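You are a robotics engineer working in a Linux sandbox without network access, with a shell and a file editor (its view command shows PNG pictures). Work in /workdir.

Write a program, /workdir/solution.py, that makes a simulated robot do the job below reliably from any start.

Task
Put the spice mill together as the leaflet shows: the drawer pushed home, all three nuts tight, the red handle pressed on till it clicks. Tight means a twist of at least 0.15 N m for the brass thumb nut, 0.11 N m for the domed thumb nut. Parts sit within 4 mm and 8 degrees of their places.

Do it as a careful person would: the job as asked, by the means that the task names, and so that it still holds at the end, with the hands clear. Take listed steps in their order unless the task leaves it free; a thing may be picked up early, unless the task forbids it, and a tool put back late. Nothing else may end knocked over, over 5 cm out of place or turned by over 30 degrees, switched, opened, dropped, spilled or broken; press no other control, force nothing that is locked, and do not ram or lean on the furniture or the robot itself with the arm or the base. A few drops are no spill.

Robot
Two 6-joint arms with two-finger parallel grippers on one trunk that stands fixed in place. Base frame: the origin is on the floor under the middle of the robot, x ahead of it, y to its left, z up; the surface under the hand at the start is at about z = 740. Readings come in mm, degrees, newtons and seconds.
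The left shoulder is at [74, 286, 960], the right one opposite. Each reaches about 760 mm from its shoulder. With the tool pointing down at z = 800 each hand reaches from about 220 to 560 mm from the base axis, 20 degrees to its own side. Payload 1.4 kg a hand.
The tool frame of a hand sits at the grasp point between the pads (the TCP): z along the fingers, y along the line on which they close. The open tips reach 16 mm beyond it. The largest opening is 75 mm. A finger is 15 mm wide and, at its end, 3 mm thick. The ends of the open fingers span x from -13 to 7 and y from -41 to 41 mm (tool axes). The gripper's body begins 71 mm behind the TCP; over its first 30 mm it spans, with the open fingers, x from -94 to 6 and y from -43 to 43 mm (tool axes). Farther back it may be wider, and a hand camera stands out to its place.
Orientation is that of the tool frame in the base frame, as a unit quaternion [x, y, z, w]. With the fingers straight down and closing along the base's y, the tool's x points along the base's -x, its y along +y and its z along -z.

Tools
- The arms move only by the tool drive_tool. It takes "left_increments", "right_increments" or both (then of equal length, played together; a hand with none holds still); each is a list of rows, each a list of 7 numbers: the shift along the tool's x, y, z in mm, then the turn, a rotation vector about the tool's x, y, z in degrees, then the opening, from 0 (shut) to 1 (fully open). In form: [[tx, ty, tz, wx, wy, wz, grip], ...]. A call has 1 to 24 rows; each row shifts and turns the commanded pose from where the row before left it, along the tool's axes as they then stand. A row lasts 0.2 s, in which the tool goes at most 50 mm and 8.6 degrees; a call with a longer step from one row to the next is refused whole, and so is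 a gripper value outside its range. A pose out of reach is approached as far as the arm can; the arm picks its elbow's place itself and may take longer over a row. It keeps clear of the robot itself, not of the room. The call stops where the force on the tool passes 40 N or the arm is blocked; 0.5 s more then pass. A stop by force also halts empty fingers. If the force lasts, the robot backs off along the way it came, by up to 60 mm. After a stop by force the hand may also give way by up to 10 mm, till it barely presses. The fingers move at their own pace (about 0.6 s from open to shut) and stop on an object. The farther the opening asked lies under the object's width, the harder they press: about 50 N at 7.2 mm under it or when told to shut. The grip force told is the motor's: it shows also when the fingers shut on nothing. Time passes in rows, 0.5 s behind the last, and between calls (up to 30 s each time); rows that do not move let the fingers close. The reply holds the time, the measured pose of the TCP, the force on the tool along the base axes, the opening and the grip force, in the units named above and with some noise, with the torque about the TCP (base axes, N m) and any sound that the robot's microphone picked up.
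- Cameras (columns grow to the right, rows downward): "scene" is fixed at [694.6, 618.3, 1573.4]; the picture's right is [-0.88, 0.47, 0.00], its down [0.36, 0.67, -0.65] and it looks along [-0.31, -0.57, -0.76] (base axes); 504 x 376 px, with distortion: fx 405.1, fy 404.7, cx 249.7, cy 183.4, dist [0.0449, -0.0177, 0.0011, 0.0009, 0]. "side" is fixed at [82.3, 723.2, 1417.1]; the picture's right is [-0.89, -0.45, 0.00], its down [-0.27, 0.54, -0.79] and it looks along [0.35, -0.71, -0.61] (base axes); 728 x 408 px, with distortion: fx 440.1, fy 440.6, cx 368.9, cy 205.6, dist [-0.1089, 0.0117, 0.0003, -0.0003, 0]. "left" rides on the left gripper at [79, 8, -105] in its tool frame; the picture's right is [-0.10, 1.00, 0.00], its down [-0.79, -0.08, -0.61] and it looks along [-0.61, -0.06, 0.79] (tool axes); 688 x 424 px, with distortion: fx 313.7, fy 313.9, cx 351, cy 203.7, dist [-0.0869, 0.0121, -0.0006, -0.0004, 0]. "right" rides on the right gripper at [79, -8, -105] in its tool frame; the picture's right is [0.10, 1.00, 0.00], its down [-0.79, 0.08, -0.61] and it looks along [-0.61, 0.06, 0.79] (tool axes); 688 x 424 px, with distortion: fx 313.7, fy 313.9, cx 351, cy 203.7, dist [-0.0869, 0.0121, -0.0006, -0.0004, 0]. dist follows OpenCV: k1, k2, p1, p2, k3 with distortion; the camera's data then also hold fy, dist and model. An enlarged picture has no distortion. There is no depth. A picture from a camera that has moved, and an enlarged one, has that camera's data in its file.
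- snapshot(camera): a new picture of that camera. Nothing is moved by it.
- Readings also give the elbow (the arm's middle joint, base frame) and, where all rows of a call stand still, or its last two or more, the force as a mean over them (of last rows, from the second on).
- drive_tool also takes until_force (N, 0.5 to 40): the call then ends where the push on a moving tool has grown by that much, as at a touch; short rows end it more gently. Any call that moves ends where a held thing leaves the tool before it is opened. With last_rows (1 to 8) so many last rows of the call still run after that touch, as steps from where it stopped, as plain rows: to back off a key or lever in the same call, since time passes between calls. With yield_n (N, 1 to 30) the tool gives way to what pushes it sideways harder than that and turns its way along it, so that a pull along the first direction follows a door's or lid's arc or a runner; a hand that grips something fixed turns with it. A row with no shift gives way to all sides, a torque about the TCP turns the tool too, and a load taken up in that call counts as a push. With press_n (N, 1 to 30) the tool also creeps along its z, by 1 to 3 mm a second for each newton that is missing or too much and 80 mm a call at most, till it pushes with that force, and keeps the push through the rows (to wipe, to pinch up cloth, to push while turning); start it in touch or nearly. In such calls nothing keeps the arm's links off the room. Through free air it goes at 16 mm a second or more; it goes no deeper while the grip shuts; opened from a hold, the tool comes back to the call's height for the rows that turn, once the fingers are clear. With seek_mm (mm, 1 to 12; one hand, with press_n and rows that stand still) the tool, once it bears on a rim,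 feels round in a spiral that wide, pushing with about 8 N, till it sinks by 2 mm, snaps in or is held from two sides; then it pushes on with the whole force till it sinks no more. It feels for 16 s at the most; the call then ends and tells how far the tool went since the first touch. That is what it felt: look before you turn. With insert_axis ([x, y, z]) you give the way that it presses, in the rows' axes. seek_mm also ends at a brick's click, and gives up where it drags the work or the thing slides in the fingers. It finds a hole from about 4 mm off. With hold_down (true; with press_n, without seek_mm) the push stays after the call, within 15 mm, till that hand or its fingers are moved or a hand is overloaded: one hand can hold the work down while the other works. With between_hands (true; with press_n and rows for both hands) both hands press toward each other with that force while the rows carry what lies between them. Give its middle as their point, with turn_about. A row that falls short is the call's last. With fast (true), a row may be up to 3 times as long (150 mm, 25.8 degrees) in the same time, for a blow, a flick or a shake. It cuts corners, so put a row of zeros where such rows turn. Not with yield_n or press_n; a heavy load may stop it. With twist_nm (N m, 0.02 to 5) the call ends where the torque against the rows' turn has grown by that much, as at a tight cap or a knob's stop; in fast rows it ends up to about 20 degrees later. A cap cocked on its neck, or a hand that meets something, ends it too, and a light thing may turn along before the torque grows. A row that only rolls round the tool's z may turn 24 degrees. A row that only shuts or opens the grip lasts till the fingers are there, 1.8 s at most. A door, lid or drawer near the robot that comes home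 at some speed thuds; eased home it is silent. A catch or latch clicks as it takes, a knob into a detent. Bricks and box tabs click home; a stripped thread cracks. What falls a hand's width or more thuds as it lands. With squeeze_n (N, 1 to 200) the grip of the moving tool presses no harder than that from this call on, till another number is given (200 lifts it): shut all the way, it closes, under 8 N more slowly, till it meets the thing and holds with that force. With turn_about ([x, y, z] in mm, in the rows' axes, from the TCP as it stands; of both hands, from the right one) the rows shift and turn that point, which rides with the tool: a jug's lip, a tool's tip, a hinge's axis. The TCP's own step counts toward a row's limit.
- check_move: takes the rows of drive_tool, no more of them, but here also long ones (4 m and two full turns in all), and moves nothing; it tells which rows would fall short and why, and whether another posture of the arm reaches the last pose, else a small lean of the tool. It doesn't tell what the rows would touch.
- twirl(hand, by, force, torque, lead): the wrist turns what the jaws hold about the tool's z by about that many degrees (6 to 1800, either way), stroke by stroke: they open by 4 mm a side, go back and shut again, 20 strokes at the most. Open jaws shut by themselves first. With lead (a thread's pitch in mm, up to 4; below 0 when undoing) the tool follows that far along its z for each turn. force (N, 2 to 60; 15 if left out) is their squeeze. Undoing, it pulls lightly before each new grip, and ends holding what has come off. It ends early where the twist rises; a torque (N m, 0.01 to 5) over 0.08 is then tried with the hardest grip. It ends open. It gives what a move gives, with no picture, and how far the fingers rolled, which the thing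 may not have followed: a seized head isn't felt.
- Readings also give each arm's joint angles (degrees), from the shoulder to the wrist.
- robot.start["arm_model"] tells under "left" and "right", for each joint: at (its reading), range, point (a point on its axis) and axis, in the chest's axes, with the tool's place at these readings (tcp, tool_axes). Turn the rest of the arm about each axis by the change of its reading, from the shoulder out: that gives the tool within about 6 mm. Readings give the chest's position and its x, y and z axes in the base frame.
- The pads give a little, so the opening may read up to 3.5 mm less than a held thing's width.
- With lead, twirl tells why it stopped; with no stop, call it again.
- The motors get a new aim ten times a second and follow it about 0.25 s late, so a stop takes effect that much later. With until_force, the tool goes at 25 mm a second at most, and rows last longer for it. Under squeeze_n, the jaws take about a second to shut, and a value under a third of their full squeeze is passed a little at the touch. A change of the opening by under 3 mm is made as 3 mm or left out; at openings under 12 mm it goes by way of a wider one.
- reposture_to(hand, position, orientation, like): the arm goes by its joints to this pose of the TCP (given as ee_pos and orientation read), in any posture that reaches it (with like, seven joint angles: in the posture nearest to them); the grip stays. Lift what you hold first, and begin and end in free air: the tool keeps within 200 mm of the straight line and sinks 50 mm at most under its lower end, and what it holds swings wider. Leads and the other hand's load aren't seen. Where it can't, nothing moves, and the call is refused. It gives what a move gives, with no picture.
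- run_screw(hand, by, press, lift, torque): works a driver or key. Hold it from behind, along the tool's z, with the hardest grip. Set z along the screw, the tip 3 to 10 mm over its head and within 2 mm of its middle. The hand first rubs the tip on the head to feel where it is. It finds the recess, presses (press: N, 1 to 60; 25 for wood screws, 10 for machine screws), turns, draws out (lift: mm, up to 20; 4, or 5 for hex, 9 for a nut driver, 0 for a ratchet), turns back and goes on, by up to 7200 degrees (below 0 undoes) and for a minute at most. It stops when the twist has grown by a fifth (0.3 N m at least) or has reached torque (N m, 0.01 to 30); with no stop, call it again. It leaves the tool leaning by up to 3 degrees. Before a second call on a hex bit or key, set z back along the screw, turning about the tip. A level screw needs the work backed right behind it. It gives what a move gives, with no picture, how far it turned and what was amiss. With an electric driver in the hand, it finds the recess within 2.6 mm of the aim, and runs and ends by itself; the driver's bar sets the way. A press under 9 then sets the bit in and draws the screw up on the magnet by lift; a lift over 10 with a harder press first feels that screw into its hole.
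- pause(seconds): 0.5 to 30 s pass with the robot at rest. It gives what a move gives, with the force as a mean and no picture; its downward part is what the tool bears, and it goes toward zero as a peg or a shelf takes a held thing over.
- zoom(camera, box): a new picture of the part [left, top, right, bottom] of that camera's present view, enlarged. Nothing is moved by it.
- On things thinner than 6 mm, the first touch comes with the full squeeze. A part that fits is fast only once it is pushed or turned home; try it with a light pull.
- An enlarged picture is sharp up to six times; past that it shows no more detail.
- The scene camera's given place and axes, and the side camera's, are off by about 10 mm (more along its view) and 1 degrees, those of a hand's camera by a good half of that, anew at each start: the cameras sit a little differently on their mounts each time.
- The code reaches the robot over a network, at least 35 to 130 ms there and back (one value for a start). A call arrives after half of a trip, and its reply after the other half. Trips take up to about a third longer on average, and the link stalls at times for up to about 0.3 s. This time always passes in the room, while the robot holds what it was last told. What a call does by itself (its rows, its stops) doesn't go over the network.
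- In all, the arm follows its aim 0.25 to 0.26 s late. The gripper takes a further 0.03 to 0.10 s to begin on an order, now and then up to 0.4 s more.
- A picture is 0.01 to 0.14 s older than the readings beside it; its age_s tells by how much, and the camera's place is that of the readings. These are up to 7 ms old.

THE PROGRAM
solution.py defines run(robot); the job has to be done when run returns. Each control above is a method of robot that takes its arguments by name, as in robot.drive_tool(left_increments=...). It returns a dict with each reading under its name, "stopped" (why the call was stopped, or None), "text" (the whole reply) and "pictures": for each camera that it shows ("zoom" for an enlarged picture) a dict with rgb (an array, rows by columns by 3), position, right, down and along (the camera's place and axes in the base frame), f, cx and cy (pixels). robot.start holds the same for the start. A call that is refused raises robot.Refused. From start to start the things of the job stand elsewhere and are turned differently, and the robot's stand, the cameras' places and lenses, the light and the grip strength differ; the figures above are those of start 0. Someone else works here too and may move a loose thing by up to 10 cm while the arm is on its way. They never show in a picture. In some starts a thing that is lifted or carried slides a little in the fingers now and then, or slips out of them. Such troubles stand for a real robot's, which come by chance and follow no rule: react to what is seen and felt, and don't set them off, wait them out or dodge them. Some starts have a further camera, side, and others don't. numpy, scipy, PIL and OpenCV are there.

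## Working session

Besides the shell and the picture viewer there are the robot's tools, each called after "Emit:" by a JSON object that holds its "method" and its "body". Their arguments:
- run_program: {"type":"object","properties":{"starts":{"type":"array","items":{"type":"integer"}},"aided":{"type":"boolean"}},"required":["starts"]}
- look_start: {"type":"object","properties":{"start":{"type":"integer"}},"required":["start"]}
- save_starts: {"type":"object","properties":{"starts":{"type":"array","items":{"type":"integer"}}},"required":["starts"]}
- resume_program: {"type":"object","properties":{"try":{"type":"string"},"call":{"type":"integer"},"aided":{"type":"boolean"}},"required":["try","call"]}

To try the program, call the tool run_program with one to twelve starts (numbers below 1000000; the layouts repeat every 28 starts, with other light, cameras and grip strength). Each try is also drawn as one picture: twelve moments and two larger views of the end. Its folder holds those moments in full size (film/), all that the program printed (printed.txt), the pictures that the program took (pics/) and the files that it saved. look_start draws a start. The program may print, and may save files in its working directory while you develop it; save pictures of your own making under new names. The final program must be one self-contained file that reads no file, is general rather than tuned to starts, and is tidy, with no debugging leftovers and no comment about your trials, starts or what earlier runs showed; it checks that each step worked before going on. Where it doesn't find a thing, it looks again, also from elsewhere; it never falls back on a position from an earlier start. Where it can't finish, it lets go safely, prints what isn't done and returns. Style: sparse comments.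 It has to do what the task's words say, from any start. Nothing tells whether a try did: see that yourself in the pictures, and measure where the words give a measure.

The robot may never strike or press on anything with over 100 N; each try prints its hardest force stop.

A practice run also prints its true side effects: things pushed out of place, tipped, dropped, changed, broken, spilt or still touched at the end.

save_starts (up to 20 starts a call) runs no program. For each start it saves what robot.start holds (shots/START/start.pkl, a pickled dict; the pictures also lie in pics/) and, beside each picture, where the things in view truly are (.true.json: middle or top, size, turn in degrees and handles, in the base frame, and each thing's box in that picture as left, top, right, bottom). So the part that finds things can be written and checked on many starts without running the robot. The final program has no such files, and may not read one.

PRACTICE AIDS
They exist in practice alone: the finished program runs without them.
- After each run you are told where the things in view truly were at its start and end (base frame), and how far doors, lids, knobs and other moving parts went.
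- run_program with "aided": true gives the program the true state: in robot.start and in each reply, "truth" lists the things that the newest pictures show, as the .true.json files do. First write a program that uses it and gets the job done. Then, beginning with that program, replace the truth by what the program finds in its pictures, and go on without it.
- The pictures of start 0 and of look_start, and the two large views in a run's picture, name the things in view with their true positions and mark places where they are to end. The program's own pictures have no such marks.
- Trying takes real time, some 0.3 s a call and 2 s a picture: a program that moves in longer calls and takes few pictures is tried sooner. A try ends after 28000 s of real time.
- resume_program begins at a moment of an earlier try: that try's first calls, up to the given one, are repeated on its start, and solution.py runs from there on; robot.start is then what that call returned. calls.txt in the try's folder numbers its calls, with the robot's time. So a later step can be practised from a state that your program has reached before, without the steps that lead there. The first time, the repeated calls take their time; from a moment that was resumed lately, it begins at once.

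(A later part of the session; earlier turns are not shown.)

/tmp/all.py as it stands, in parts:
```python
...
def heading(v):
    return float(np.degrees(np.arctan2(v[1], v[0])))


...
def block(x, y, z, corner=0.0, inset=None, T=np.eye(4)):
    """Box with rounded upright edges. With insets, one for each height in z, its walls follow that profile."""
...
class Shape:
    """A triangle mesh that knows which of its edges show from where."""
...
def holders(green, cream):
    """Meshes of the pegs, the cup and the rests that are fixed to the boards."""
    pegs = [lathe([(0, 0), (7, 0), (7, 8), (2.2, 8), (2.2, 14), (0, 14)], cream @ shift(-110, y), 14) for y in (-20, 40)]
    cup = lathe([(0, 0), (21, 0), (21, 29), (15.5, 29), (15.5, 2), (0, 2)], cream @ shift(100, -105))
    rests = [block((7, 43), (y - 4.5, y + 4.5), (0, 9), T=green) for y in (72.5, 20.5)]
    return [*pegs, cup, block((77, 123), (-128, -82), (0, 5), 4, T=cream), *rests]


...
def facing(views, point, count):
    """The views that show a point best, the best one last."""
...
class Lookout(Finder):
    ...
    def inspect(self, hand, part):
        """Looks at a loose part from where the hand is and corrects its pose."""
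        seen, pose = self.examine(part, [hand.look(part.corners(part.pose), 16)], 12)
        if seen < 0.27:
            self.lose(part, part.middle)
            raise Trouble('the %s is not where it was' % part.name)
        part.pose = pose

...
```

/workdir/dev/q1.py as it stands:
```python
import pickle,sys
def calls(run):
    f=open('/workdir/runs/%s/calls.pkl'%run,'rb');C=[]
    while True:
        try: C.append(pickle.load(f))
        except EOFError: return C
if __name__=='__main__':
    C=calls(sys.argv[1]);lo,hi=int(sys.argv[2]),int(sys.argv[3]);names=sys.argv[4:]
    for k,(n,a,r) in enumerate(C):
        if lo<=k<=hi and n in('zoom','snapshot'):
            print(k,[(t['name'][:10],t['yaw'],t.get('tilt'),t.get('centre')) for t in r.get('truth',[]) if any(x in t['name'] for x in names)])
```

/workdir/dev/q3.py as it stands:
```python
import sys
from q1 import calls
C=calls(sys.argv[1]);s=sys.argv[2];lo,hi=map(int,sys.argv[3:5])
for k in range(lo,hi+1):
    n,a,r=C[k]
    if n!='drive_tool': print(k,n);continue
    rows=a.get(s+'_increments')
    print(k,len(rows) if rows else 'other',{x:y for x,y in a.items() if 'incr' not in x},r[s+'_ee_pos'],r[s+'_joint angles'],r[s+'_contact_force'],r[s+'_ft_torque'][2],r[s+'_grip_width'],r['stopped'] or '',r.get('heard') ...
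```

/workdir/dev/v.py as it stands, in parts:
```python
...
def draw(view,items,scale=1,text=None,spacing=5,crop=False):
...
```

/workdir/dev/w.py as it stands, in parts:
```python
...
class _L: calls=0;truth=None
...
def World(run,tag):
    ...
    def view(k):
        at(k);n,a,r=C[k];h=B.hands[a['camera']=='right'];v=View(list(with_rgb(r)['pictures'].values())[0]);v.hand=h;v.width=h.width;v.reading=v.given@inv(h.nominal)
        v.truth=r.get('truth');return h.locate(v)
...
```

View /tmp/a.png

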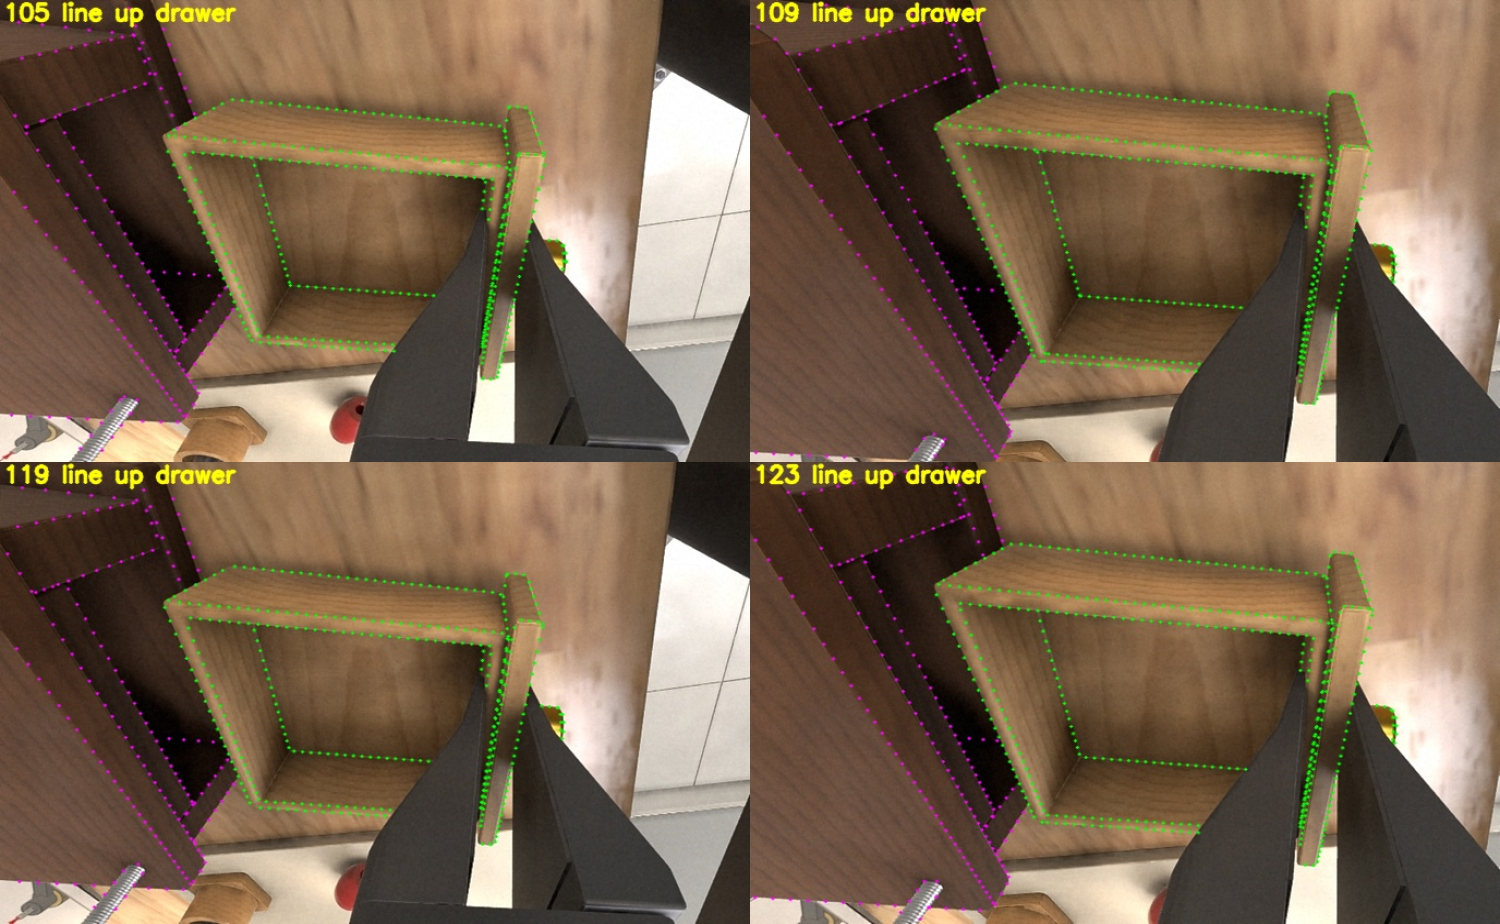

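```bash
cd /workdir/dev; export OMP_NUM_THREADS=1; cat q2.py | head -30; python3 q2.py 033_start60 right 110 118;  python3 q3.py 033_start60 right 110 118; grep -m1 -n 'slid' ../runs/033_start62/out.txt
```

```text
from q1 import *
import numpy as np
exec(open('../src/a_core.py').read())
np.set_printoptions(suppress=True,precision=1,linewidth=200)
run,side,lo,hi=sys.argv[1],sys.argv[2],int(sys.argv[3]),int(sys.argv[4])
C=calls(run);S=C[0][2]
kin=Kinematics(S['arm_model'][side],np.array(S['chest position']))
rd=lambda r:frame(r[side+'_ee_pos'],quaternion_matrix(r[side+'_orientation']))
aim=rd(S)
for k,(n,a,r) in enumerate(C):
    if n!='drive_tool': continue
    for row in a.get(side+'_increments',[]): aim=aim@twist(np.r_[np.round(row[:3],1),np.round(row[3:6],2)])
    if r['stopped']: aim=rd(r)
    if lo<=k<=hi and side+'_increments' in a:
        A=kin.inverse(aim)
        print(k,aim[:3,3],(rd(r)-aim)[:3,3],A,A is not None and kin.inverse(rd(r))-A,r[side+'_contact_force'],[l for l in r['text'].split('\n') if not l.startswith(('time','left','right','chest'))])
110 [268.6  13.1 799.4] [-1.1 -0.6 -3.2] [ 57.9  40.5  91.6  46.8  -1.1 -17.6] [-0.   0.4  0.1 -0.2 -0.2  0. ] [-0.1, 0.5, -0.3] []
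111 [268.5  12.8 799.6] [-1.1 -1.5 -3. ] [ 57.9  40.5  91.7  46.8  -1.  -17.6] [-0.1  0.4  0.2 -0.1 -0.2 -0. ] [0.8, 0.2, -0.6] []
112 [281.2   9.1 799. ] [-4.6  0.1 -1.1] [ 56.1  41.4  90.2  47.5  -1.  -19.3] [ 0.2 -0.3  0.8 -0.4 -0.6  0.5] [-0.9, -0.1, -1.2] []
113 [288.1   9.1 791.7] [-9.5  0.5  3.6] [ 55.4  42.5  90.   46.2  -1.  -20.1] [ 0.8 -0.3 -0.2  1.6 -1.   0.4] [-3.1, -0.4, 1.9] []
114 [286.8  14.6 794.1] [-8.6 -3.8  2.3] [ 55.9  43.5  87.8  47.9  -1.  -19.5] [ 0.3 -0.6  0.8  1.2 -0.9  0.2] [-1.8, -1.1, 0.4] []
115 [285.5   1.8 795.3] [-6.5  5.2 -0.1] [ 55.1  40.7  92.3  45.6  -1.  -20.4] [ 0.8  0.5 -0.9  0.9 -1.1 -0.3] [-1.3, 2.0, 1.1] []
116 [286.4   8.3 794. ] [-7.9 -0.3  1.3] [ 55.5  42.4  89.7  47.   -1.  -20. ] [ 0.5 -0.5  0.6  0.6 -1.1 -0.2] [-2.4, 0.0, 0.6] []
117 [271.5  12.7 797.4] [-0.5 -2.1 -4.2] [ 57.5  40.8  91.7  46.2  -1.  -18. ] [-0.2  0.7 -0.1  0.1 -0.2 -0.2] [0.4, 0.6, -0.6] []
118 [251.9  18.2 801.4] [ 0.3 -1.3 -4.7] [ 60.2  39.3  93.2  46.1  -1.1 -15.3] [-0.2  0.8 -0.1 -0.2 -0.2 -0.3] [0.7, 0.3, -1.8] []
110 10 {} [267.5, 12.5, 796.2] [57.9, 41.0, 0.0, 91.7, 46.6, 88.7, -17.6] [-0.1, 0.5, -0.3] -0.01 12.2   
111 10 {} [267.4, 11.3, 796.6] [57.8, 40.8, 0.0, 91.9, 46.6, 88.7, -17.7] [0.8, 0.2, -0.6] -0.01 12.2   
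112 8 {} [276.6, 9.2, 797.9] [56.4, 41.1, 0.0, 91.0, 47.1, 88.3, -18.8] [-0.9, -0.1, -1.2] -0.03 12.2   
113 6 {} [278.6, 9.6, 795.3] [56.1, 42.2, 0.0, 89.7, 47.9, 88.0, -19.7] [-3.1, -0.4, 1.9] 0.12 12.2   
114 5 {} [278.2, 10.8, 796.4] [56.2, 42.8, 0.0, 88.6, 49.0, 88.0, -19.3] [-1.8, -1.1, 0.4] 0.06 12.2   
115 7 {} [279.0, 7.0, 795.2] [56.0, 41.2, 0.0, 91.5, 46.5, 87.9, -20.6] [-1.3, 2.0, 1.1] 0.18 12.2   
116 5 {} [278.5, 8.0, 795.3] [56.0, 41.8, 0.0, 90.5, 47.4, 87.9, -20.2] [-2.4, 0.0, 0.6] 0.15 12.2   
117 9 {} [271.0, 10.6, 793.2] [57.4, 41.5, 0.0, 91.6, 46.4, 88.8, -18.2] [0.4, 0.6, -0.6] -0.01 12.2   
118 12 {} [252.2, 16.9, 796.7] [60.0, 40.1, 0.0, 93.2, 46.0, 88.8, -15.5] [0.7, 0.3, -1.8] 0.02 12.2   
38:[77 160s] slid (-96, 0, 4) [-101.01    1.37    4.61]
```

```bash
cd /workdir; awk '/===== step 6 /{f=1} /===== step 8 /{f=0} f' runs/033_start69/out.txt | grep -vE 'either|regain' | cut -c1-125 | sed 's/^\[\([0-9]*\) [0-9]*s\]/\1/; s/array//g; s/  */ /g' | head -56; cd dev; python3 q1.py 033_start69 270 440 washer | head -30
```

```text
253 ===== step 6 put the first washer on
253 route first washer left 1 0.57 1.02 True [307.03 -40.29 824.3 ] 1.0
255 examine first washer [0.51] [386.54 177.39 752.91] [2.04 2.96 0.37] 1.0
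258 pick first washer left 1 off [ 0.89 -0.09 1.14] width 19.2
261 load first washer [0.72] (([ 0.86, -0.2 , -2.47]), ([ 0.45, -3.67, 0.01]))
261 mill [0.7] [-1.08 -0.77 -0.28] [-0.01 -0.13 -0.2 ]
266 load first washer [0.67] (([ 0.67, -0.01, -1.03]), ([0.75, 0.74, 0. ]))
266 mill [0.65] [0.74 0.31 0.03] [-0.22 -0.03 -0.01]
266 above [-0.8 -0.69 26.15]
269 load first washer [0.76] (([ 0.85, 0.07, -1.16]), ([0.66, 0.95, 0.02]))
269 mill [0.63] [ 0.36 0.11 -0.26] [-0.22 -0.03 0.08]
269 above [-1.27 -1.13 25.69]
273 load first washer [0.81] (([ 0.66, 0.06, -0.86]), ([0.46, 0.85, 0.05]))
273 mill [0.62] [ 0.22 -0.05 -0.06] [-0.2 -0.04 0.05]
273 above [-0.29 -0.25 25.17]
274 sink 13.7 [-0.89 -0.02 10.97]
275 sink 5 [-0.01 -0.83 6.98]
276 wiggle 2.5 [1.89 0.89 7.39] [ 0.7 -2.3 0.1]
277 sink 5 [ 1.05 -0.08 7.2 ]
278 wiggle 5.0 [0.21 0.32 7.47] [ 0.5 -1.1 0.7]
279 sink 5 [0.48 0.4 7.19]
281 load first washer [0.85] (([ 0.52, 0.02, -0.57]), ([0.06, 0.66, 0. ]))
281 mill [0.71] [ 0.07 0.07 -0.19] [-0.02 -0.13 0.08]
286 load first washer [0.83] (([ 0.23, 0.05, -0.38]), ([ 0.14, 0.33, -0.01]))
286 mill [0.62] [-0.4 -0.43 -0.27] [-0.1 -0.05 -0.18]
286 above [-0.45 1.1 23.26]
290 load first washer [0.82] (([ 0.14, 0. , -0.17]), ([0.07, 0.16, 0.03]))
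290 mill [0.63] [ 0.15 -0.44 -0.27] [-0.18 -0.03 0.02]
290 above [-0.35 0.7 24.6 ]
292 load first washer [0.84] (([ 0.04, 0. , -0.05]), ([0.01, 0.11, 0.01]))
292 mill [0.63] [-0.04 -0.33 -0.11] [-0.12 -0.01 -0.09]
292 above [-0.4 0.3 24. ]
293 sink 13.7 [-0.25 -0.28 12.72]
294 sink 5 [-0.07 -0.9 8.22]
295 wiggle 2.5 [0.85 0.46 8.33] [-1.4 -0.1 2.3]
296 sink 5 [ 0.77 -0.47 8.22]
297 wiggle 5.0 [0.12 0.5 8.35] [-1.3 0.9 1.4]
298 sink 5 [-0.04 -0. 8.23]
300 load first washer [0.85] (([0.07, 0.02, 0. ]), ([-0.01, 0.09, 0. ]))
300 mill [0.71] [ 0.7 0.64 -0.14] [-0.02 -0.08 0.12]
304 load first washer [0.82] (([ 0.06, -0. , -0.2 ]), ([ 0.02, 0.03, -0.04]))
304 mill [0.64] [-0.63 -0.62 -0.39] [-0.12 -0.02 0.01]
304 above [ 0.9 0.66 24.39]
308 load first washer [0.82] (([ 0.03, 0.03, -0. ]), ([-0.08, 0.07, -0.02]))
308 mill [0.64] [ 0.6 -0.15 -0.02] [-0.24 -0.06 -0.02]
308 above [-0.36 0.29 23.36]
309 sink 13.7 [0.13 0.85 9.63]
310 sink 5 [-0.44 0.24 8.43]
311 wiggle 2.5 [0.19 0.48 8.52] [-1.4 1.7 1.3]
312 sink 5 [ 0.31 -0.33 8.42]
313 wiggle 5.0 [0.25 0.47 8.53] [-0.6 1.6 1.3]
314 sink 5 [-0.03 -0.04 8.42]
315 TROUBLE Trouble('the first washer does not go down') stack:2166 < attempt:2225
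320 load first washer [0.81] (([ 0.08, 0.02, -0.21]), ([-0.04, -0.05, -0.02]))
322 put down first washer left 1 [-0.06 -0.14 -1.45] [-0.5 -0.6 3.1]
325 route first washer left 12 0.66 1.12 True [307.01 -39.87 824.19] 1.0
273 [('washer', -90.0, 0, [379.0, 115.0, 759.0]), ('washer', -47.0, 2, [300.0, -44.0, 847.0])]
281 [('washer', -90.0, 0, [379.0, 115.0, 759.0]), ('washer', -47.0, 2, [300.0, -42.0, 852.0])]
286 [('washer', -90.0, 0, [379.0, 115.0, 759.0]), ('washer', -47.0, 0, [300.0, -42.0, 845.0])]
290 [('washer', -90.0, 0, [379.0, 115.0, 759.0]), ('washer', -47.0, 0, [300.0, -43.0, 845.0])]
292 [('washer', -90.0, 0, [379.0, 115.0, 759.0]), ('washer', -47.0, 0, [300.0, -43.0, 845.0])]
300 [('washer', -90.0, 0, [379.0, 115.0, 759.0]), ('washer', -47.0, 1, [301.0, -45.0, 852.0])]
304 [('washer', -90.0, 0, [379.0, 115.0, 759.0]), ('washer', -47.0, 0, [302.0, -43.0, 845.0])]
308 [('washer', -90.0, 0, [379.0, 115.0, 759.0]), ('washer', -47.0, 0, [300.0, -43.0, 844.0])]
320 [('washer', -90.0, 0, [379.0, 115.0, 759.0]), ('washer', -90.0, 2, [380.0, 174.0, 804.0])]
327 [('washer', -90.0, 0, [379.0, 115.0, 759.0]), ('washer', -90.0, 0, [379.0, 174.0, 759.0])]
334 [('washer', -90.0, 0, [379.0, 114.0, 759.0]), ('washer', -123.0, 1, [299.0, -42.0, 857.0])]
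339 [('washer', -90.0, 0, [379.0, 114.0, 759.0]), ('washer', -123.0, 0, [298.0, -45.0, 847.0])]
341 [('washer', -90.0, 0, [379.0, 114.0, 759.0]), ('washer', -123.0, 0, [299.0, -44.0, 845.0])]
347 [('washer', -90.0, 0, [379.0, 114.0, 759.0]), ('washer', -123.0, 0, [300.0, -44.0, 821.0])]
351 [('washer', -90.0, 0, [379.0, 114.0, 759.0]), ('washer', -123.0, 0, [300.0, -44.0, 821.0])]
354 [('washer', -90.0, 0, [379.0, 114.0, 759.0]), ('washer', -123.0, 0, [300.0, -44.0, 821.0])]
356 [('washer', -90.0, 0, [379.0, 114.0, 759.0]), ('washer', -123.0, 0, [300.0, -44.0, 821.0])]
362 [('washer', -2.0, 5, [397.0, -159.0, 864.0]), ('washer', -123.0, 0, [300.0, -44.0, 821.0])]
365 [('washer', -2.0, 6, [401.0, -159.0, 850.0]), ('washer', -123.0, 0, [300.0, -44.0, 821.0])]
369 [('washer', -2.0, 5, [401.0, -158.0, 850.0]), ('washer', -123.0, 0, [300.0, -44.0, 821.0])]
376 [('washer', -2.0, 4, [402.0, -159.0, 856.0]), ('washer', -123.0, 0, [300.0, -44.0, 821.0])]
381 [('washer', -2.0, 4, [401.0, -159.0, 849.0]), ('washer', -123.0, 0, [300.0, -44.0, 821.0])]
385 [('washer', -2.0, 2, [401.0, -158.0, 847.0]), ('washer', -123.0, 0, [300.0, -44.0, 821.0])]
389 [('washer', -2.0, 1, [402.0, -157.0, 847.0]), ('washer', -123.0, 0, [300.0, -44.0, 821.0])]
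397 [('washer', -1.0, 1, [404.0, -156.0, 851.0]), ('washer', -123.0, 0, [300.0, -44.0, 821.0])]
402 [('washer', -2.0, 0, [403.0, -157.0, 846.0]), ('washer', -123.0, 0, [300.0, -44.0, 821.0])]
414 [('washer', -90.0, 5, [382.0, 114.0, 804.0]), ('washer', -123.0, 0, [300.0, -44.0, 821.0])]
421 [('washer', -90.0, 0, [380.0, 115.0, 759.0]), ('washer', -123.0, 0, [300.0, -44.0, 821.0])]
429 [('washer', -31.0, 1, [398.0, -155.0, 862.0]), ('washer', -123.0, 0, [300.0, -44.0, 821.0])]
431 [('washer', -31.0, 3, [400.0, -155.0, 849.0]), ('washer', -123.0, 0, [300.0, -44.0, 821.0])]
```

```bash
cd /workdir; cat src/f_find.py; awk '/===== step 1 /{exit} 1' runs/033_start69/out.txt | grep -v either | cut -c1-150 | head -30
```

```text
# ---------------------------------------------------------------- finding things

SURE = 0.6


def tint(rgb):
    logs = np.log(rgb + 5)
    return np.stack([logs[..., 1], logs[..., 0] - logs[..., 1], logs[..., 2] - logs[..., 1]], axis=-1)


def likeness(tints, colour):
    """How well (0 to 1) tints go with a colour."""
    allowed = np.r_[0.6, 0.12 + 0.22 * np.abs(colour[1:])] * (1.4 if colour == STEEL else 1)
    return 1 / (1 + (((tints - colour) / allowed) ** 2).sum(-1) ** 2)


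class Chart:
    """The table as from straight above, put together from several views: its tints and how busy it looks."""

    CELL = 2.5

    def __init__(self, views):
        x, y = np.mgrid[120:800:self.CELL, -880:680:self.CELL]
        self.places = np.dstack([x, y, np.full_like(x, TABLE + 14)])
        merits = np.zeros((len(views), *x.shape), np.float32)
        for merit, view in zip(merits, views):
            uv = view.project(self.places)
            merit += unit(view.pose[:3, 3] - self.places)[..., 2] * view.inside(uv) * view.sample(view.clear(4), uv)
        best = np.argsort(merits, axis=0)[:-4:-1].astype(np.uint8)
        merits = np.take_along_axis(merits, best, 0)
        best, layers = np.where(merits > 0.3, best, best[:1]), np.zeros((*best.shape, 4), np.float32)
        for k, view in enumerate(views):
            power = view.gradient(0)[..., 2]
            layer = np.dstack([tint(view.level(0)), cv2.GaussianBlur(power / (power + 0.03), (0, 0), 2)])
            np.copyto(layers, view.sample(layer, view.project(self.places)), where=(best == k)[..., None])
        self.seen = merits[0] > 0.3
        self.tints, self.busy = np.median(layers[..., :3], axis=0), np.median(layers[..., 3], axis=0) * self.seen

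    def blur(self, image, size):
        return cv2.GaussianBlur(image.astype(np.float32), (0, 0), size / self.CELL)

    def mean(self, image, side):
        return cv2.blur(image.astype(np.float32), (int(side / self.CELL),) * 2)

    def peaks(self, image, apart, count):
        """The places where the image is highest."""
        image, found = image.copy(), []
        while len(found) < count and image.max() > 0:
            found.append(self.places.reshape(-1, 3)[image.argmax()])
            image[np.linalg.norm(self.places - found[-1], axis=2) < apart] = 0
        return found


def score(found):
    return found[0]


def facing(views, point, count):
    """The views that show a point best, the best one last."""
    def merit(view):
        eye = view.pose[:3, 3]
        shows = view.inside(view.project(point), 12) and not hidden(eye, point[None], view.blocks)[0]
        return shows * view.f[0] * (eye - point)[2] / norm(eye - point) ** 2

    return [view for view in sorted(views, key=merit)[-count:] if merit(view) > 0]


def glance(shape, views, pose, reach, others):
    """Shifts a shape over the table to where the views show its edges best. Returns how well, and the pose."""
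    ticks = np.linspace(-reach, reach, 11)
    shifts = np.array([(x, y, 0) for x in ticks for y in ticks])
    total, count = np.zeros(len(shifts)), 1e-6
    for view in views:
        size = view.f[0] / norm(view.pose[:3, 3] - pose[:3, 3])
        level = int(np.clip(np.log2(size * reach / 10 + 1e-3) + 0.5, 0, 3))
        edges = Edges(view, shape, pose, others, size * np.ptp(shape.points, axis=0).max() / 14, 60)
        if len(edges.P) > 8:
            uv = view.project(apply(pose, edges.P) + shifts[:, None]) / 2 ** level
            total += edge_strength(view.sample(view.gradient(level), uv), edges.normal).sum(1)
            count += len(edges.P)
    return total.max() / count, moved(pose, shifts[total.argmax()])


def skyward(eye, P, mesh):
    """How far (0 to 1) a mirror turns the ways from the eye to some points away from the table."""
    corners = mesh[0][mesh[1]] - eye
    corners = corners[np.linalg.det(corners) < -1e-3]
    shares = (P - eye) @ np.linalg.inv(corners).transpose(2, 1, 0)
    nearness = shares.sum(0) * (shares.min(0) >= 0)
    rays, normals = unit(P - eye), unit(np.cross(corners[:, 1] - corners[:, 0], corners[:, 2] - corners[:, 0]))[nearness.argmax(1)]
    return nearness.any(1) * np.clip(0.95 + 0.9 * (rays[:, 2] - 2 * (rays * normals).sum(1) * normals[:, 2]), 0, 1)


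def gleam(shape, views, pose, reach, others):
    """Like glance, for a polished shape whose edges hardly show: it goes by the room and the lamps that are mirrored in it."""
    ticks, step = np.linspace(-reach, reach, 9), np.ptp(shape.points, axis=0).max() / 12.5
    shifts = np.array([(x, y, 0) for x in ticks for y in ticks])
    grid = step * np.array([(x, y) for x in range(-9, 10) for y in range(-9, 10) if x * x + y * y < 85])
    total, count = np.zeros(len(shifts)), 1e-6
    for view in views:
        eye, P = view.pose[:3, 3], apply(pose, (shape.points.min(0) + shape.points.max(0)) / 2) + grid @ view.pose[:3, :2].T
        P = P[~hidden(eye, P, view.blocks + others)]
        sky = skyward(eye, P, shape.at(pose))
        if 25 < sky.sum() < 0.6 * len(P):
            level = int(np.clip(np.log2(view.f[0] * step / norm(eye - P[0])), 0, 3))
            tints = tint(view.sample(view.level(level), view.project(P + shifts[:, None]) / 2 ** level))
            blue = tints[..., 0] + tints[..., 2]
            lamp = tints[np.arange(len(shifts)), (blue * (sky > 0.5)).argmax(1)]
            glint = np.clip((lamp[:, 0] + lamp[:, 2] - np.percentile(blue, 75, axis=1)) / 0.6, 0, 1) / (1 + ((lamp[:, 1:] / 0.25) ** 2).sum(1) ** 2)
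            tints, sky = tints - tints.mean(1, keepdims=True), unit(sky - sky.mean())
            weights = np.linalg.solve(tints.transpose(0, 2, 1) @ tints + 0.03 * np.eye(3), (sky @ tints)[..., None])
            total += glint * ((tints @ weights)[..., 0] @ sky)
            count += 1
    return total.max() / count, moved(pose, shifts[total.argmax()])


class Finder(Bench):
    """Finds the boards and the parts in pictures."""

    def near(self, point, *but):
        """Meshes that may hide something at a point."""
        meshes = [part.mesh for part in self.placed(*but)] + self.holders
        meshes = [mesh for mesh in meshes if np.linalg.norm(mesh[0] - point, axis=1).min() < 110]
        return meshes + [hand.part.shape.at(hand.pose @ hand.load) for hand in self.hands if hand.part and hand.part not in but]

    def rested(self, part, pose):
        """The pose, let down onto the table or a board."""
        P = apply(pose, np.r_[part.shape.points, part.cloud])
        return moved(pose, UP * (self.floor(P) - P[:, 2]).max())

    def tipped(self, part, pose):
        """The pose of a part that has tipped over a board's edge, in a list that is empty if there is no edge."""
        middle, size = apply(pose, part.box.mean(0)), np.ptp(part.box, axis=0).max()
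        ring = np.array([direction(a) for a in range(0, 360, 10)])
        slope = (self.floor(middle + (size / 2 + 5) * ring) - TABLE) @ ring
        for tilt in np.arange(590 / size, 36 if norm(slope) > 1 else 0, 2):
            T = self.rested(part, frame(middle, rot(np.cross(unit(slope), UP) * tilt)) @ frame(-middle) @ pose)
            if apply(T, part.shape.points)[:, 2].min() < TABLE + 1:
                return [T]
        return []

    def adjust(self, part, views, pose, spread, yaw=8.0):
        """Fits a loose part near a pose. Returns how well it shows, and the pose."""
        middle, upright = apply(pose, part.box.mean(0)), abs(pose[2, 2]) > 0.7
        askew = abs(wrap(angle(pose[:3, 2], UP), 90)) > 3 or part.name == 'spindle' and not upright
        others = self.near(middle, part)
        for reach in (1.6 * spread, 2) if part.polished else ():
            (bright, pose), spread = gleam(part.shape, views, pose, reach, others), 1
        spread = (spread, spread, *((2.5, 6, 6) if askew else (1, 0.7, 0.7)), 0.1 if part.spin and upright else yaw)
        seen, motion = refit([part.shape.at(pose)], views, frame(middle), spread, others)
        if part.polished:
            return bright * (0.35 + 0.7 * seen), motion @ pose
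        return seen * (0.5 + 0.5 * self.coloured(part, views, motion @ pose, others)), motion @ pose

    def coloured(self, part, views, pose, others):
        """How well the views show the part's colour at a pose."""
        P = apply(pose, part.cloud[::len(part.cloud) // 60 + 1] * 0.8 + part.box.mean(0) * 0.2)
        tints = [view.sample(view.level(0), view.project(P)[None])[0, ~hidden(view.pose[:3, 3], P, view.blocks + others)] for view in views]
        return likeness(np.median(tint(np.vstack(tints)), axis=0), part.colour) if sum(map(len, tints)) else 0.0

    def postures(self, part, at):
        """The ways in which a part may rest at a place."""
        centred = frame(-part.box.mean(0))
        poses = [standing(at, yaw) @ centred for yaw in ((0,) if part.spin else range(-45, 46 if part is self.body else 315, 15))]
        if part.spin:
            poses += [lying(part, at, yaw) for yaw in range(0, 180 if part.flips else 360, 30) if part.height > 10]
            if not part.flips and part.name.endswith(('brass nut', 'burr')):
                poses.append(frame(at) @ turn(y=180) @ centred)
        return [self.rested(part, pose) for pose in poses]

    def identify(self, part, views, at, reach):
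        """The way of resting near a place that fits the views best: how well, and the pose."""
        others = self.near(at, part)
        found = [(gleam if part.polished else glance)(part.shape, views[-3:], pose, reach, others) for pose in self.postures(part, at)]
        poses = [self.rested(part, pose) for _, pose in found[:part.spin] + sorted(found[part.spin:], key=score)[-2:]]
        poses += [T for pose in (poses[0], poses[-1]) for T in self.tipped(part, pose)]
        return self.either_way(part, views, max((self.adjust(part, views, pose, max(reach / 4, 3), 10) for pose in poses), key=score))

    def either_way(self, part, views, found):
        """A lying part fits fairly well the wrong way round too. Returns the better of the two fits."""
        if part.spin and not part.flips and abs(found[1][2, 2]) < 0.7 and found[0] > 0.2:
            other = self.adjust(part, views, part.reversed(found[1]), 3)
            note('either way', part.name, found[0], other[0])
            return max(found, other, key=score)
        return found

    def find_boards(self, views, chart):
        shape = Shape(block((-150, 150), (-150, 150), (-10, 0), 20))
        boards, busy = [], np.minimum(chart.busy, 0.4)
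        outline = chart.mean(busy, 324) * 324 ** 2 - chart.mean(busy, 276) * 276 ** 2
        for colour in (GREEN, CREAM):
            cover = chart.mean(likeness(chart.tints, colour) * chart.seen, 300) * (outline / 28800 - chart.mean(busy, 276))
            if boards:
                cover *= np.linalg.norm(chart.places - boards[0][:3, 3] - (0, 590, 0), axis=2) < 110
            at = chart.peaks(cover, 1, 1)[0] - 4 * UP
            seeing = facing(views, at, 6)
            pose = max((glance(shape, seeing, standing(at, yaw), 40, []) for yaw in range(-12, 13, 3)), key=score)[1]
            pose, seen = fit(shape, seeing, pose, (6, 6, 0.3, 0.1, 0.1, 2))
            note('board', seen)
            if seen < 0.3:
                raise Trouble('a parts board was not found')
            boards.append(level(pose, TABLE + 10))
        self.set_boards(*boards)

    def open_table(self, chart, *but):
        """Mask of the places on the table where no part or holder is known to be."""
        x, y = (chart.places - self.centre)[..., :2].transpose(2, 0, 1)
        things = np.vstack([self.fixed, *(apply(part.pose, part.cloud) for part in self.placed(*but))])
        free = cKDTree(things[things[:, 2] > TABLE + 11, :2]).query(chart.places[..., :2], distance_upper_bound=8)[0] > 7
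        return free & chart.seen & (x > -225) & (x < np.where(abs(y) < 225, 165, 300)) & (abs(y) < 720)

    def cluttered(self, chart, free):
        """Mask of the wide, busy patches that are no parts."""
        busy = (chart.busy > 0.12) & free
        return (chart.mean(chart.mean(busy, 120) > 0.7, 130) > 0) & (chart.mean(busy, 25) > 0.6)

    def overlaps(self, part, pose):
        middle = apply(pose, part.box.mean(0))
        return any(norm((other.middle - middle)[:2]) < np.ptp(other.box, axis=0).min() / 2 + 6 for other in self.placed(part))

    def hints(self, part, views, chart):
        """Places where a part may be: first those that stand out most in its colour, then those that show most of its shape."""
        size, free = np.sort(np.ptp(part.box, axis=0))[1:].prod() ** 0.5 / 2, self.open_table(chart, part)
        like = likeness(chart.tints, part.colour) * free
        like = np.maximum(chart.blur(like, size * 0.6) - 0.5 * chart.blur(like, size * 2.5), 0) + 0.1 * (part.colour == STEEL)
        busy = np.maximum(chart.blur(chart.busy * free, size * 0.8) - 0.7 * chart.blur(chart.busy * free, size * 2.5), 0) + 0.05
        x, y = (chart.places - self.centre)[..., :2].transpose(2, 0, 1)
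        unlikely = self.cluttered(chart, free) | (x < -195) | (abs(y) > 620)
        peaks = chart.peaks(like * busy * free * np.where(unlikely, 0.3, 1), size + 8, 60 if part.spin else 8)
        yield from ((at, max(8, 0.6 * size)) for at in peaks[:3])
        scan = gleam if part.polished else glance
        looks = [scan(part.shape, facing(views, at, 3), self.postures(part, at)[0], max(10, 0.6 * size), []) for at in peaks[3:]]
        for _, pose in sorted(looks, key=score)[:-7:-1]:
            yield apply(pose, part.box.mean(0)), max(8, 0.6 * size)

    def candidates(self, part, views, chart):
        """Likely poses of a part with how well each fits, the best first."""
        found = [self.adjust(part, seeing, pose, 3, 3) for pose in self.homes(part)
                 if (seeing := facing(views, apply(pose, part.box.mean(0)), 4)) and not self.overlaps(part, pose)]
        for at, reach in self.hints(part, views, chart) if max(found, key=score, default=(0,))[0] < 0.4 else ():
            if seeing := facing(views, at, 4):
                found += [f for f in [self.identify(part, seeing, at, reach)] if not self.overlaps(part, f[1])]
            if max(found, key=score, default=(0,))[0] > SURE:
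                break
        return sorted((f for f in found if f[0] > 0.22), key=score, reverse=True)

    def find_all(self, views):
        """Finds the boards and the parts, the plainest first. Returns the parts that are in doubt, with their likely poses."""
        chart, doubtful = Chart(views), {}
        self.find_boards(views, chart)
        for part in self.parts.values():
            found = self.candidates(part, views, chart)
            seen, part.pose = found[0] if found else (0, None)
            note('found', part.name, seen, part.pose is not None and (part.middle, round(part.pose[2, 2], 2)), np.array([f[0] for f in found]))
            if seen < 0.5:
                doubtful[part] = found
        clutter = chart.places[::2, ::2][self.cluttered(chart, self.open_table(chart))[::2, ::2]] + 6 * UP
        self.clutter = clutter[[all(norm((P - part.middle)[:2]) > part.radius + 25 for part in self.placed()) for P in clutter]]
        return doubtful
[0 0s] ===== step 0 find the parts
[46 64s] calib 0.86 3564 [[ 0.5   0.47  0.43 -0.78 -0.44 -2.54 -0.33  0.73 -0.41  0.06 -0.16 -0.   -0.03  0.    0.02  0.09  0.16 -0.4   0.24 -1.02  0.
 [-0.1   0.22  0.06 -1.68 -1.93  1.15 -1.17 -0.36  0.1   0.09 -0.2   0.    0.03  0.   -0.   -0.09 -0.16 -0.32 -0.33 -0.7  -0.  ]] [0.07 0.07 0.1  0.07
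[46 64s] === state calibrated cpu 32
[46 64s] board 0.77
[46 64s] board 0.5
[46 64s] found body 0.67 (array([ 558.51, -140.12,  789.42]), np.float64(1.0)) [0.67]
[46 64s] found spindle 0.58 (array([593.58,  35.16, 812.35]), np.float64(1.0)) [0.58 0.36 0.34 0.31 0.31 0.31 0.29 0.29 0.29 0.27]
[46 64s] found crank 0.76 (array([ 520.63, -402.35,  770.31]), np.float64(1.0)) [0.76]
[46 64s] found first washer 0.62 (array([384.51, 174.43, 752.54]), np.float64(1.0)) [0.62]
[46 64s] found second washer 0.56 (array([386.74, 121.27, 751.7 ]), np.float64(1.0)) [0.56 0.52 0.47 0.4  0.4  0.36 0.27 0.25 0.24]
[46 64s] found hopper 0.71 (array([537.44, 174.74, 775.21]), np.float64(1.0)) [0.71]
[46 64s] found drawer 0.73 (array([ 422.  , -405.86,  770.85]), np.float64(1.0)) [0.73]
[46 64s] found wheel 0.79 (array([351.85, -92.35, 744.66]), np.float64(1.0)) [0.79 0.44]
[46 64s] found first brass nut 0.78 (array([575.68,  83.38, 759.6 ]), np.float64(1.0)) [0.78]
[46 64s] found second brass nut 0.8 (array([413.46, -41.07, 749.88]), np.float64(1.0)) [0.8]
[46 64s] found handle 0.83 (array([ 595.2 , -260.37,  752.74]), np.float64(0.0)) [0.83]
[46 64s] found ring burr 0.65 (array([559.57, 265.88, 763.69]), np.float64(1.0)) [0.65]
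[46 64s] found domed nut 0.57 (array([ 412.45, -236.55,  751.11]), np.float64(1.0)) [0.57 0.28]
[46 64s] found spacer 0.76 (array([ 645.68, -376.81,  756.13]), np.float64(1.0)) [0.76 0.39 0.36 0.31]
[46 64s] === state 0 cpu 88
```

```bash
cd /workdir/dev; export OMP_NUM_THREADS=1; cat w.py; cat t11.py | head -50; python3 - <<'E'
import pickle
from q1 import calls
C=calls('033_start69')
for t in C[0][2]['truth']: print({k:v for k,v in t.items() if k!='box'})
E
```

```text
# offline helpers for full runs: W=World(run,tag); W.view(k)
from v import *
import _pickle as _pk
exec(open('/workdir/dev/dbg.py').read())
class _L: calls=0;truth=None
_LOG=[None,_L]
def DEBUG(*a): pass
def dump(*a): pass
def World(run,tag):
    C=load_calls('/workdir/runs/'+run)
    class R: start=with_rgb(C[0][2]);Refused=Fake.Refused
    B=resumed(R,run,tag);B.C=C
    def at(k):
        for h in B.hands: h.reply=[r for n,a,r in C[:k+1] if 'left_ee_pos' in r][-1]
    def view(k):
        at(k);n,a,r=C[k];h=B.hands[a['camera']=='right'];v=View(list(with_rgb(r)['pictures'].values())[0]);v.hand=h;v.width=h.width;v.reading=v.given@inv(h.nominal)
        v.truth=r.get('truth');return h.locate(v)
    B.view,B.at=view,at
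    return B
# whole find_all on the recorded surveys, against the truth
from w import *
import v as _v;_v.note=lambda *a:S.update({a[1]:a[-1]} if a[0]=='found' else {})
N={'body':'wooden mill','spindle':'burr spindle','crank':'iron crank','washer':'washer','hopper':'iron hopper','drawer':'mill drawer','wheel':'brass setting','brass nut':'brass thumb','handle':'red crank','spacer':'white spacer','ring burr':'ring burr','domed nut':'domed'}
for d in sys.argv[1:] or sorted(glob.glob('/workdir/runs/031_start*'))+sorted(glob.glob('/workdir/runs/028_start*')):
    run=d.split('/')[-1];S={}
    try: B=World(run,'calibrated')
    except Exception as e: continue
    V=[B.view(k) for k in range(1,47) if B.C[k][0]=='snapshot']
    T=list({(t['name'],tuple(np.round(np.array(t['centre'])/15))):t for v in V for t in v.truth or []}.values())
    t=time.time();D=B.find_all(V);P=[]
    for p in B.parts.values():
        key=N[p.name.replace('first ','').replace('second ','')];c=[t for t in T if t['name'].startswith(key)]
        if p.pose is None: print('   none',p.name);continue
        t_=min(c,key=lambda t:norm(t['centre']-p.middle));P.append((p,t_))
    A=np.array([p.middle for p,_ in P]);Q=np.array([t['centre'] for _,t in P]);ok=np.linalg.norm(A-Q,axis=1)<30
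    X=np.c_[A,np.ones(len(A))][:,[0,1,3]];R=Q-A-X@np.linalg.lstsq(X[ok],(Q-A)[ok],rcond=None)[0]
    bad=[(p.name,r.round(),S[p.name].round(2),t['tilt'],round(angle(p.pose[:3,2],UP))) for (p,t),r in zip(P,R) if norm(r)>5 or abs((abs(wrap(t['tilt'],180)) if p.flips else t['tilt'])-(abs(wrap(angle(p.pose[:3,2],UP),180)) if p.flips else angle(p.pose[:3,2],UP)))>8]
    print(run,'doubtful',[(p.name,S[p.name][:3].round(2)) for p in D],'BAD',bad,'%.0f'%(time.time()-t),flush=True)
{'name': 'wooden mill body', 'centre': [552.0, -146.0, 790.0], 'size': [144.0, 142.0, 100.0], 'yaw': -101.0, 'tilt': 0, 'foot_top_z': [740.0, 840.0]}
{'name': 'mill drawer', 'centre': [413.0, -411.0, 771.0], 'size': [106.0, 128.0, 42.0], 'yaw': -22.0, 'tilt': 0, 'foot_top_z': [750.0, 792.0]}
{'name': 'ring burr', 'centre': [557.0, 261.0, 764.0], 'size': [49.0, 49.0, 28.0], 'yaw': -125.0, 'tilt': 0, 'foot_top_z': [750.0, 778.0]}
{'name': 'burr spindle', 'centre': [589.0, 30.0, 814.0], 'size': [27.0, 27.0, 124.0], 'yaw': -90.0, 'tilt': 0, 'foot_top_z': [752.0, 876.0]}
{'name': 'iron hopper', 'centre': [534.0, 170.0, 775.0], 'size': [176.0, 84.0, 50.0], 'yaw': 0.0, 'tilt': 0, 'foot_top_z': [750.0, 800.0]}
{'name': 'washer', 'centre': [379.0, 115.0, 759.0], 'size': [21.0, 21.0, 3.0], 'yaw': -90.0, 'tilt': 0, 'foot_top_z': [758.0, 761.0]}
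{'name': 'washer', 'centre': [379.0, 175.0, 759.0], 'size': [21.0, 21.0, 3.0], 'yaw': -90.0, 'tilt': 0, 'foot_top_z': [758.0, 761.0]}
{'name': 'white spacer', 'centre': [636.0, -383.0, 756.0], 'size': [16.0, 16.0, 12.0], 'yaw': 152.0, 'tilt': 0, 'foot_top_z': [750.0, 762.0]}
{'name': 'brass setting wheel', 'centre': [346.0, -96.0, 744.0], 'size': [34.0, 34.0, 9.0], 'yaw': 17.0, 'tilt': 0, 'foot_top_z': [740.0, 749.0]}
{'name': 'iron crank', 'centre': [511.0, -408.0, 771.0], 'size': [107.0, 22.0, 24.0], 'yaw': -91.0, 'tilt': 0, 'foot_top_z': [759.0, 783.0]}
{'name': 'brass thumb nut', 'centre': [572.0, 78.0, 760.0], 'size': [23.0, 23.0, 20.0], 'yaw': 10.0, 'tilt': 0, 'foot_top_z': [750.0, 770.0]}
{'name': 'brass thumb nut', 'centre': [408.0, -45.0, 750.0], 'size': [23.0, 23.0, 20.0], 'yaw': 163.0, 'tilt': 0, 'foot_top_z': [740.0, 760.0]}
{'name': 'domed thumb nut', 'centre': [405.0, -241.0, 751.0], 'size': [22.0, 22.0, 23.0], 'yaw': -33.0, 'tilt': 0, 'foot_top_z': [740.0, 763.0]}
{'name': 'red crank handle', 'centre': [587.0, -266.0, 753.0], 'size': [26.0, 26.0, 33.0], 'yaw': 106.0, 'tilt': 90, 'foot_top_z': [738.0, 768.0]}
{'name': 'green parts board', 'centre': [486.0, -455.0, 749.0], 'size': [300.0, 300.0, 19.0], 'yaw': -91.0, 'tilt': 0, 'foot_top_z': [740.0, 759.0]}
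{'name': 'cream parts board', 'centre': [489.0, 135.0, 760.0], 'size': [300.0, 300.0, 40.0], 'yaw': -90.0, 'tilt': 0, 'foot_top_z': [740.0, 780.0]}
```

```bash
cd /workdir/dev; export OMP_NUM_THREADS=1; grep -h '\] board' ../runs/03[13]_start*/out.txt | awk '{printf "%s ",$4}'; echo; cat > t15.py <<'E'
from w import *
import v as _v;_v.note=lambda *a:0
B=World('033_start69',0)
print([(b[:3,3],heading(b[:3,0])) for b in B.boards])
V=[B.view(k) for k in range(1,47) if B.C[k][0]=='snapshot']
shape=Shape(block((-150,150),(-150,150),(-10,0),20))
vs=facing(V,B.boards[1][:3,3],6)
import inspect;print(inspect.signature(draw),inspect.signature(sheet))
ims=[draw(v,[(shape,B.boards[1]),(Shape(*B.holders[:4]),np.eye(4))]) for v in vs]
cv2.imwrite('/tmp/a.png',np.vstack([np.hstack(ims[k:k+2]) for k in (0,2,4)])[...,::-1])
E
python3 t15.py
```

```text
0.71 0.74 0.69 0.75 0.72 0.77 0.66 0.69 0.75 0.68 0.7 0.7 0.68 0.71 0.75 0.8 0.62 0.66 0.76 0.68 0.72 0.72 0.78 0.79 0.75 0.76 0.7 0.74 0.75 0.77 0.71 0.74 0.72 0.65 0.77 0.75 0.67 0.71 0.66 0.74 0.71 0.71 0.78 0.73 0.65 0.76 0.77 0.5 
[(array([ 495.07, -449.76,  750.  ]), -0.32201910281513313), (array([440.26, 138.86, 750.  ]), 0.47983964535871615)]
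(view, items, scale=1, text=None, spacing=5, crop=False) (ims, cols, out='/tmp/a.png', size=None)
```

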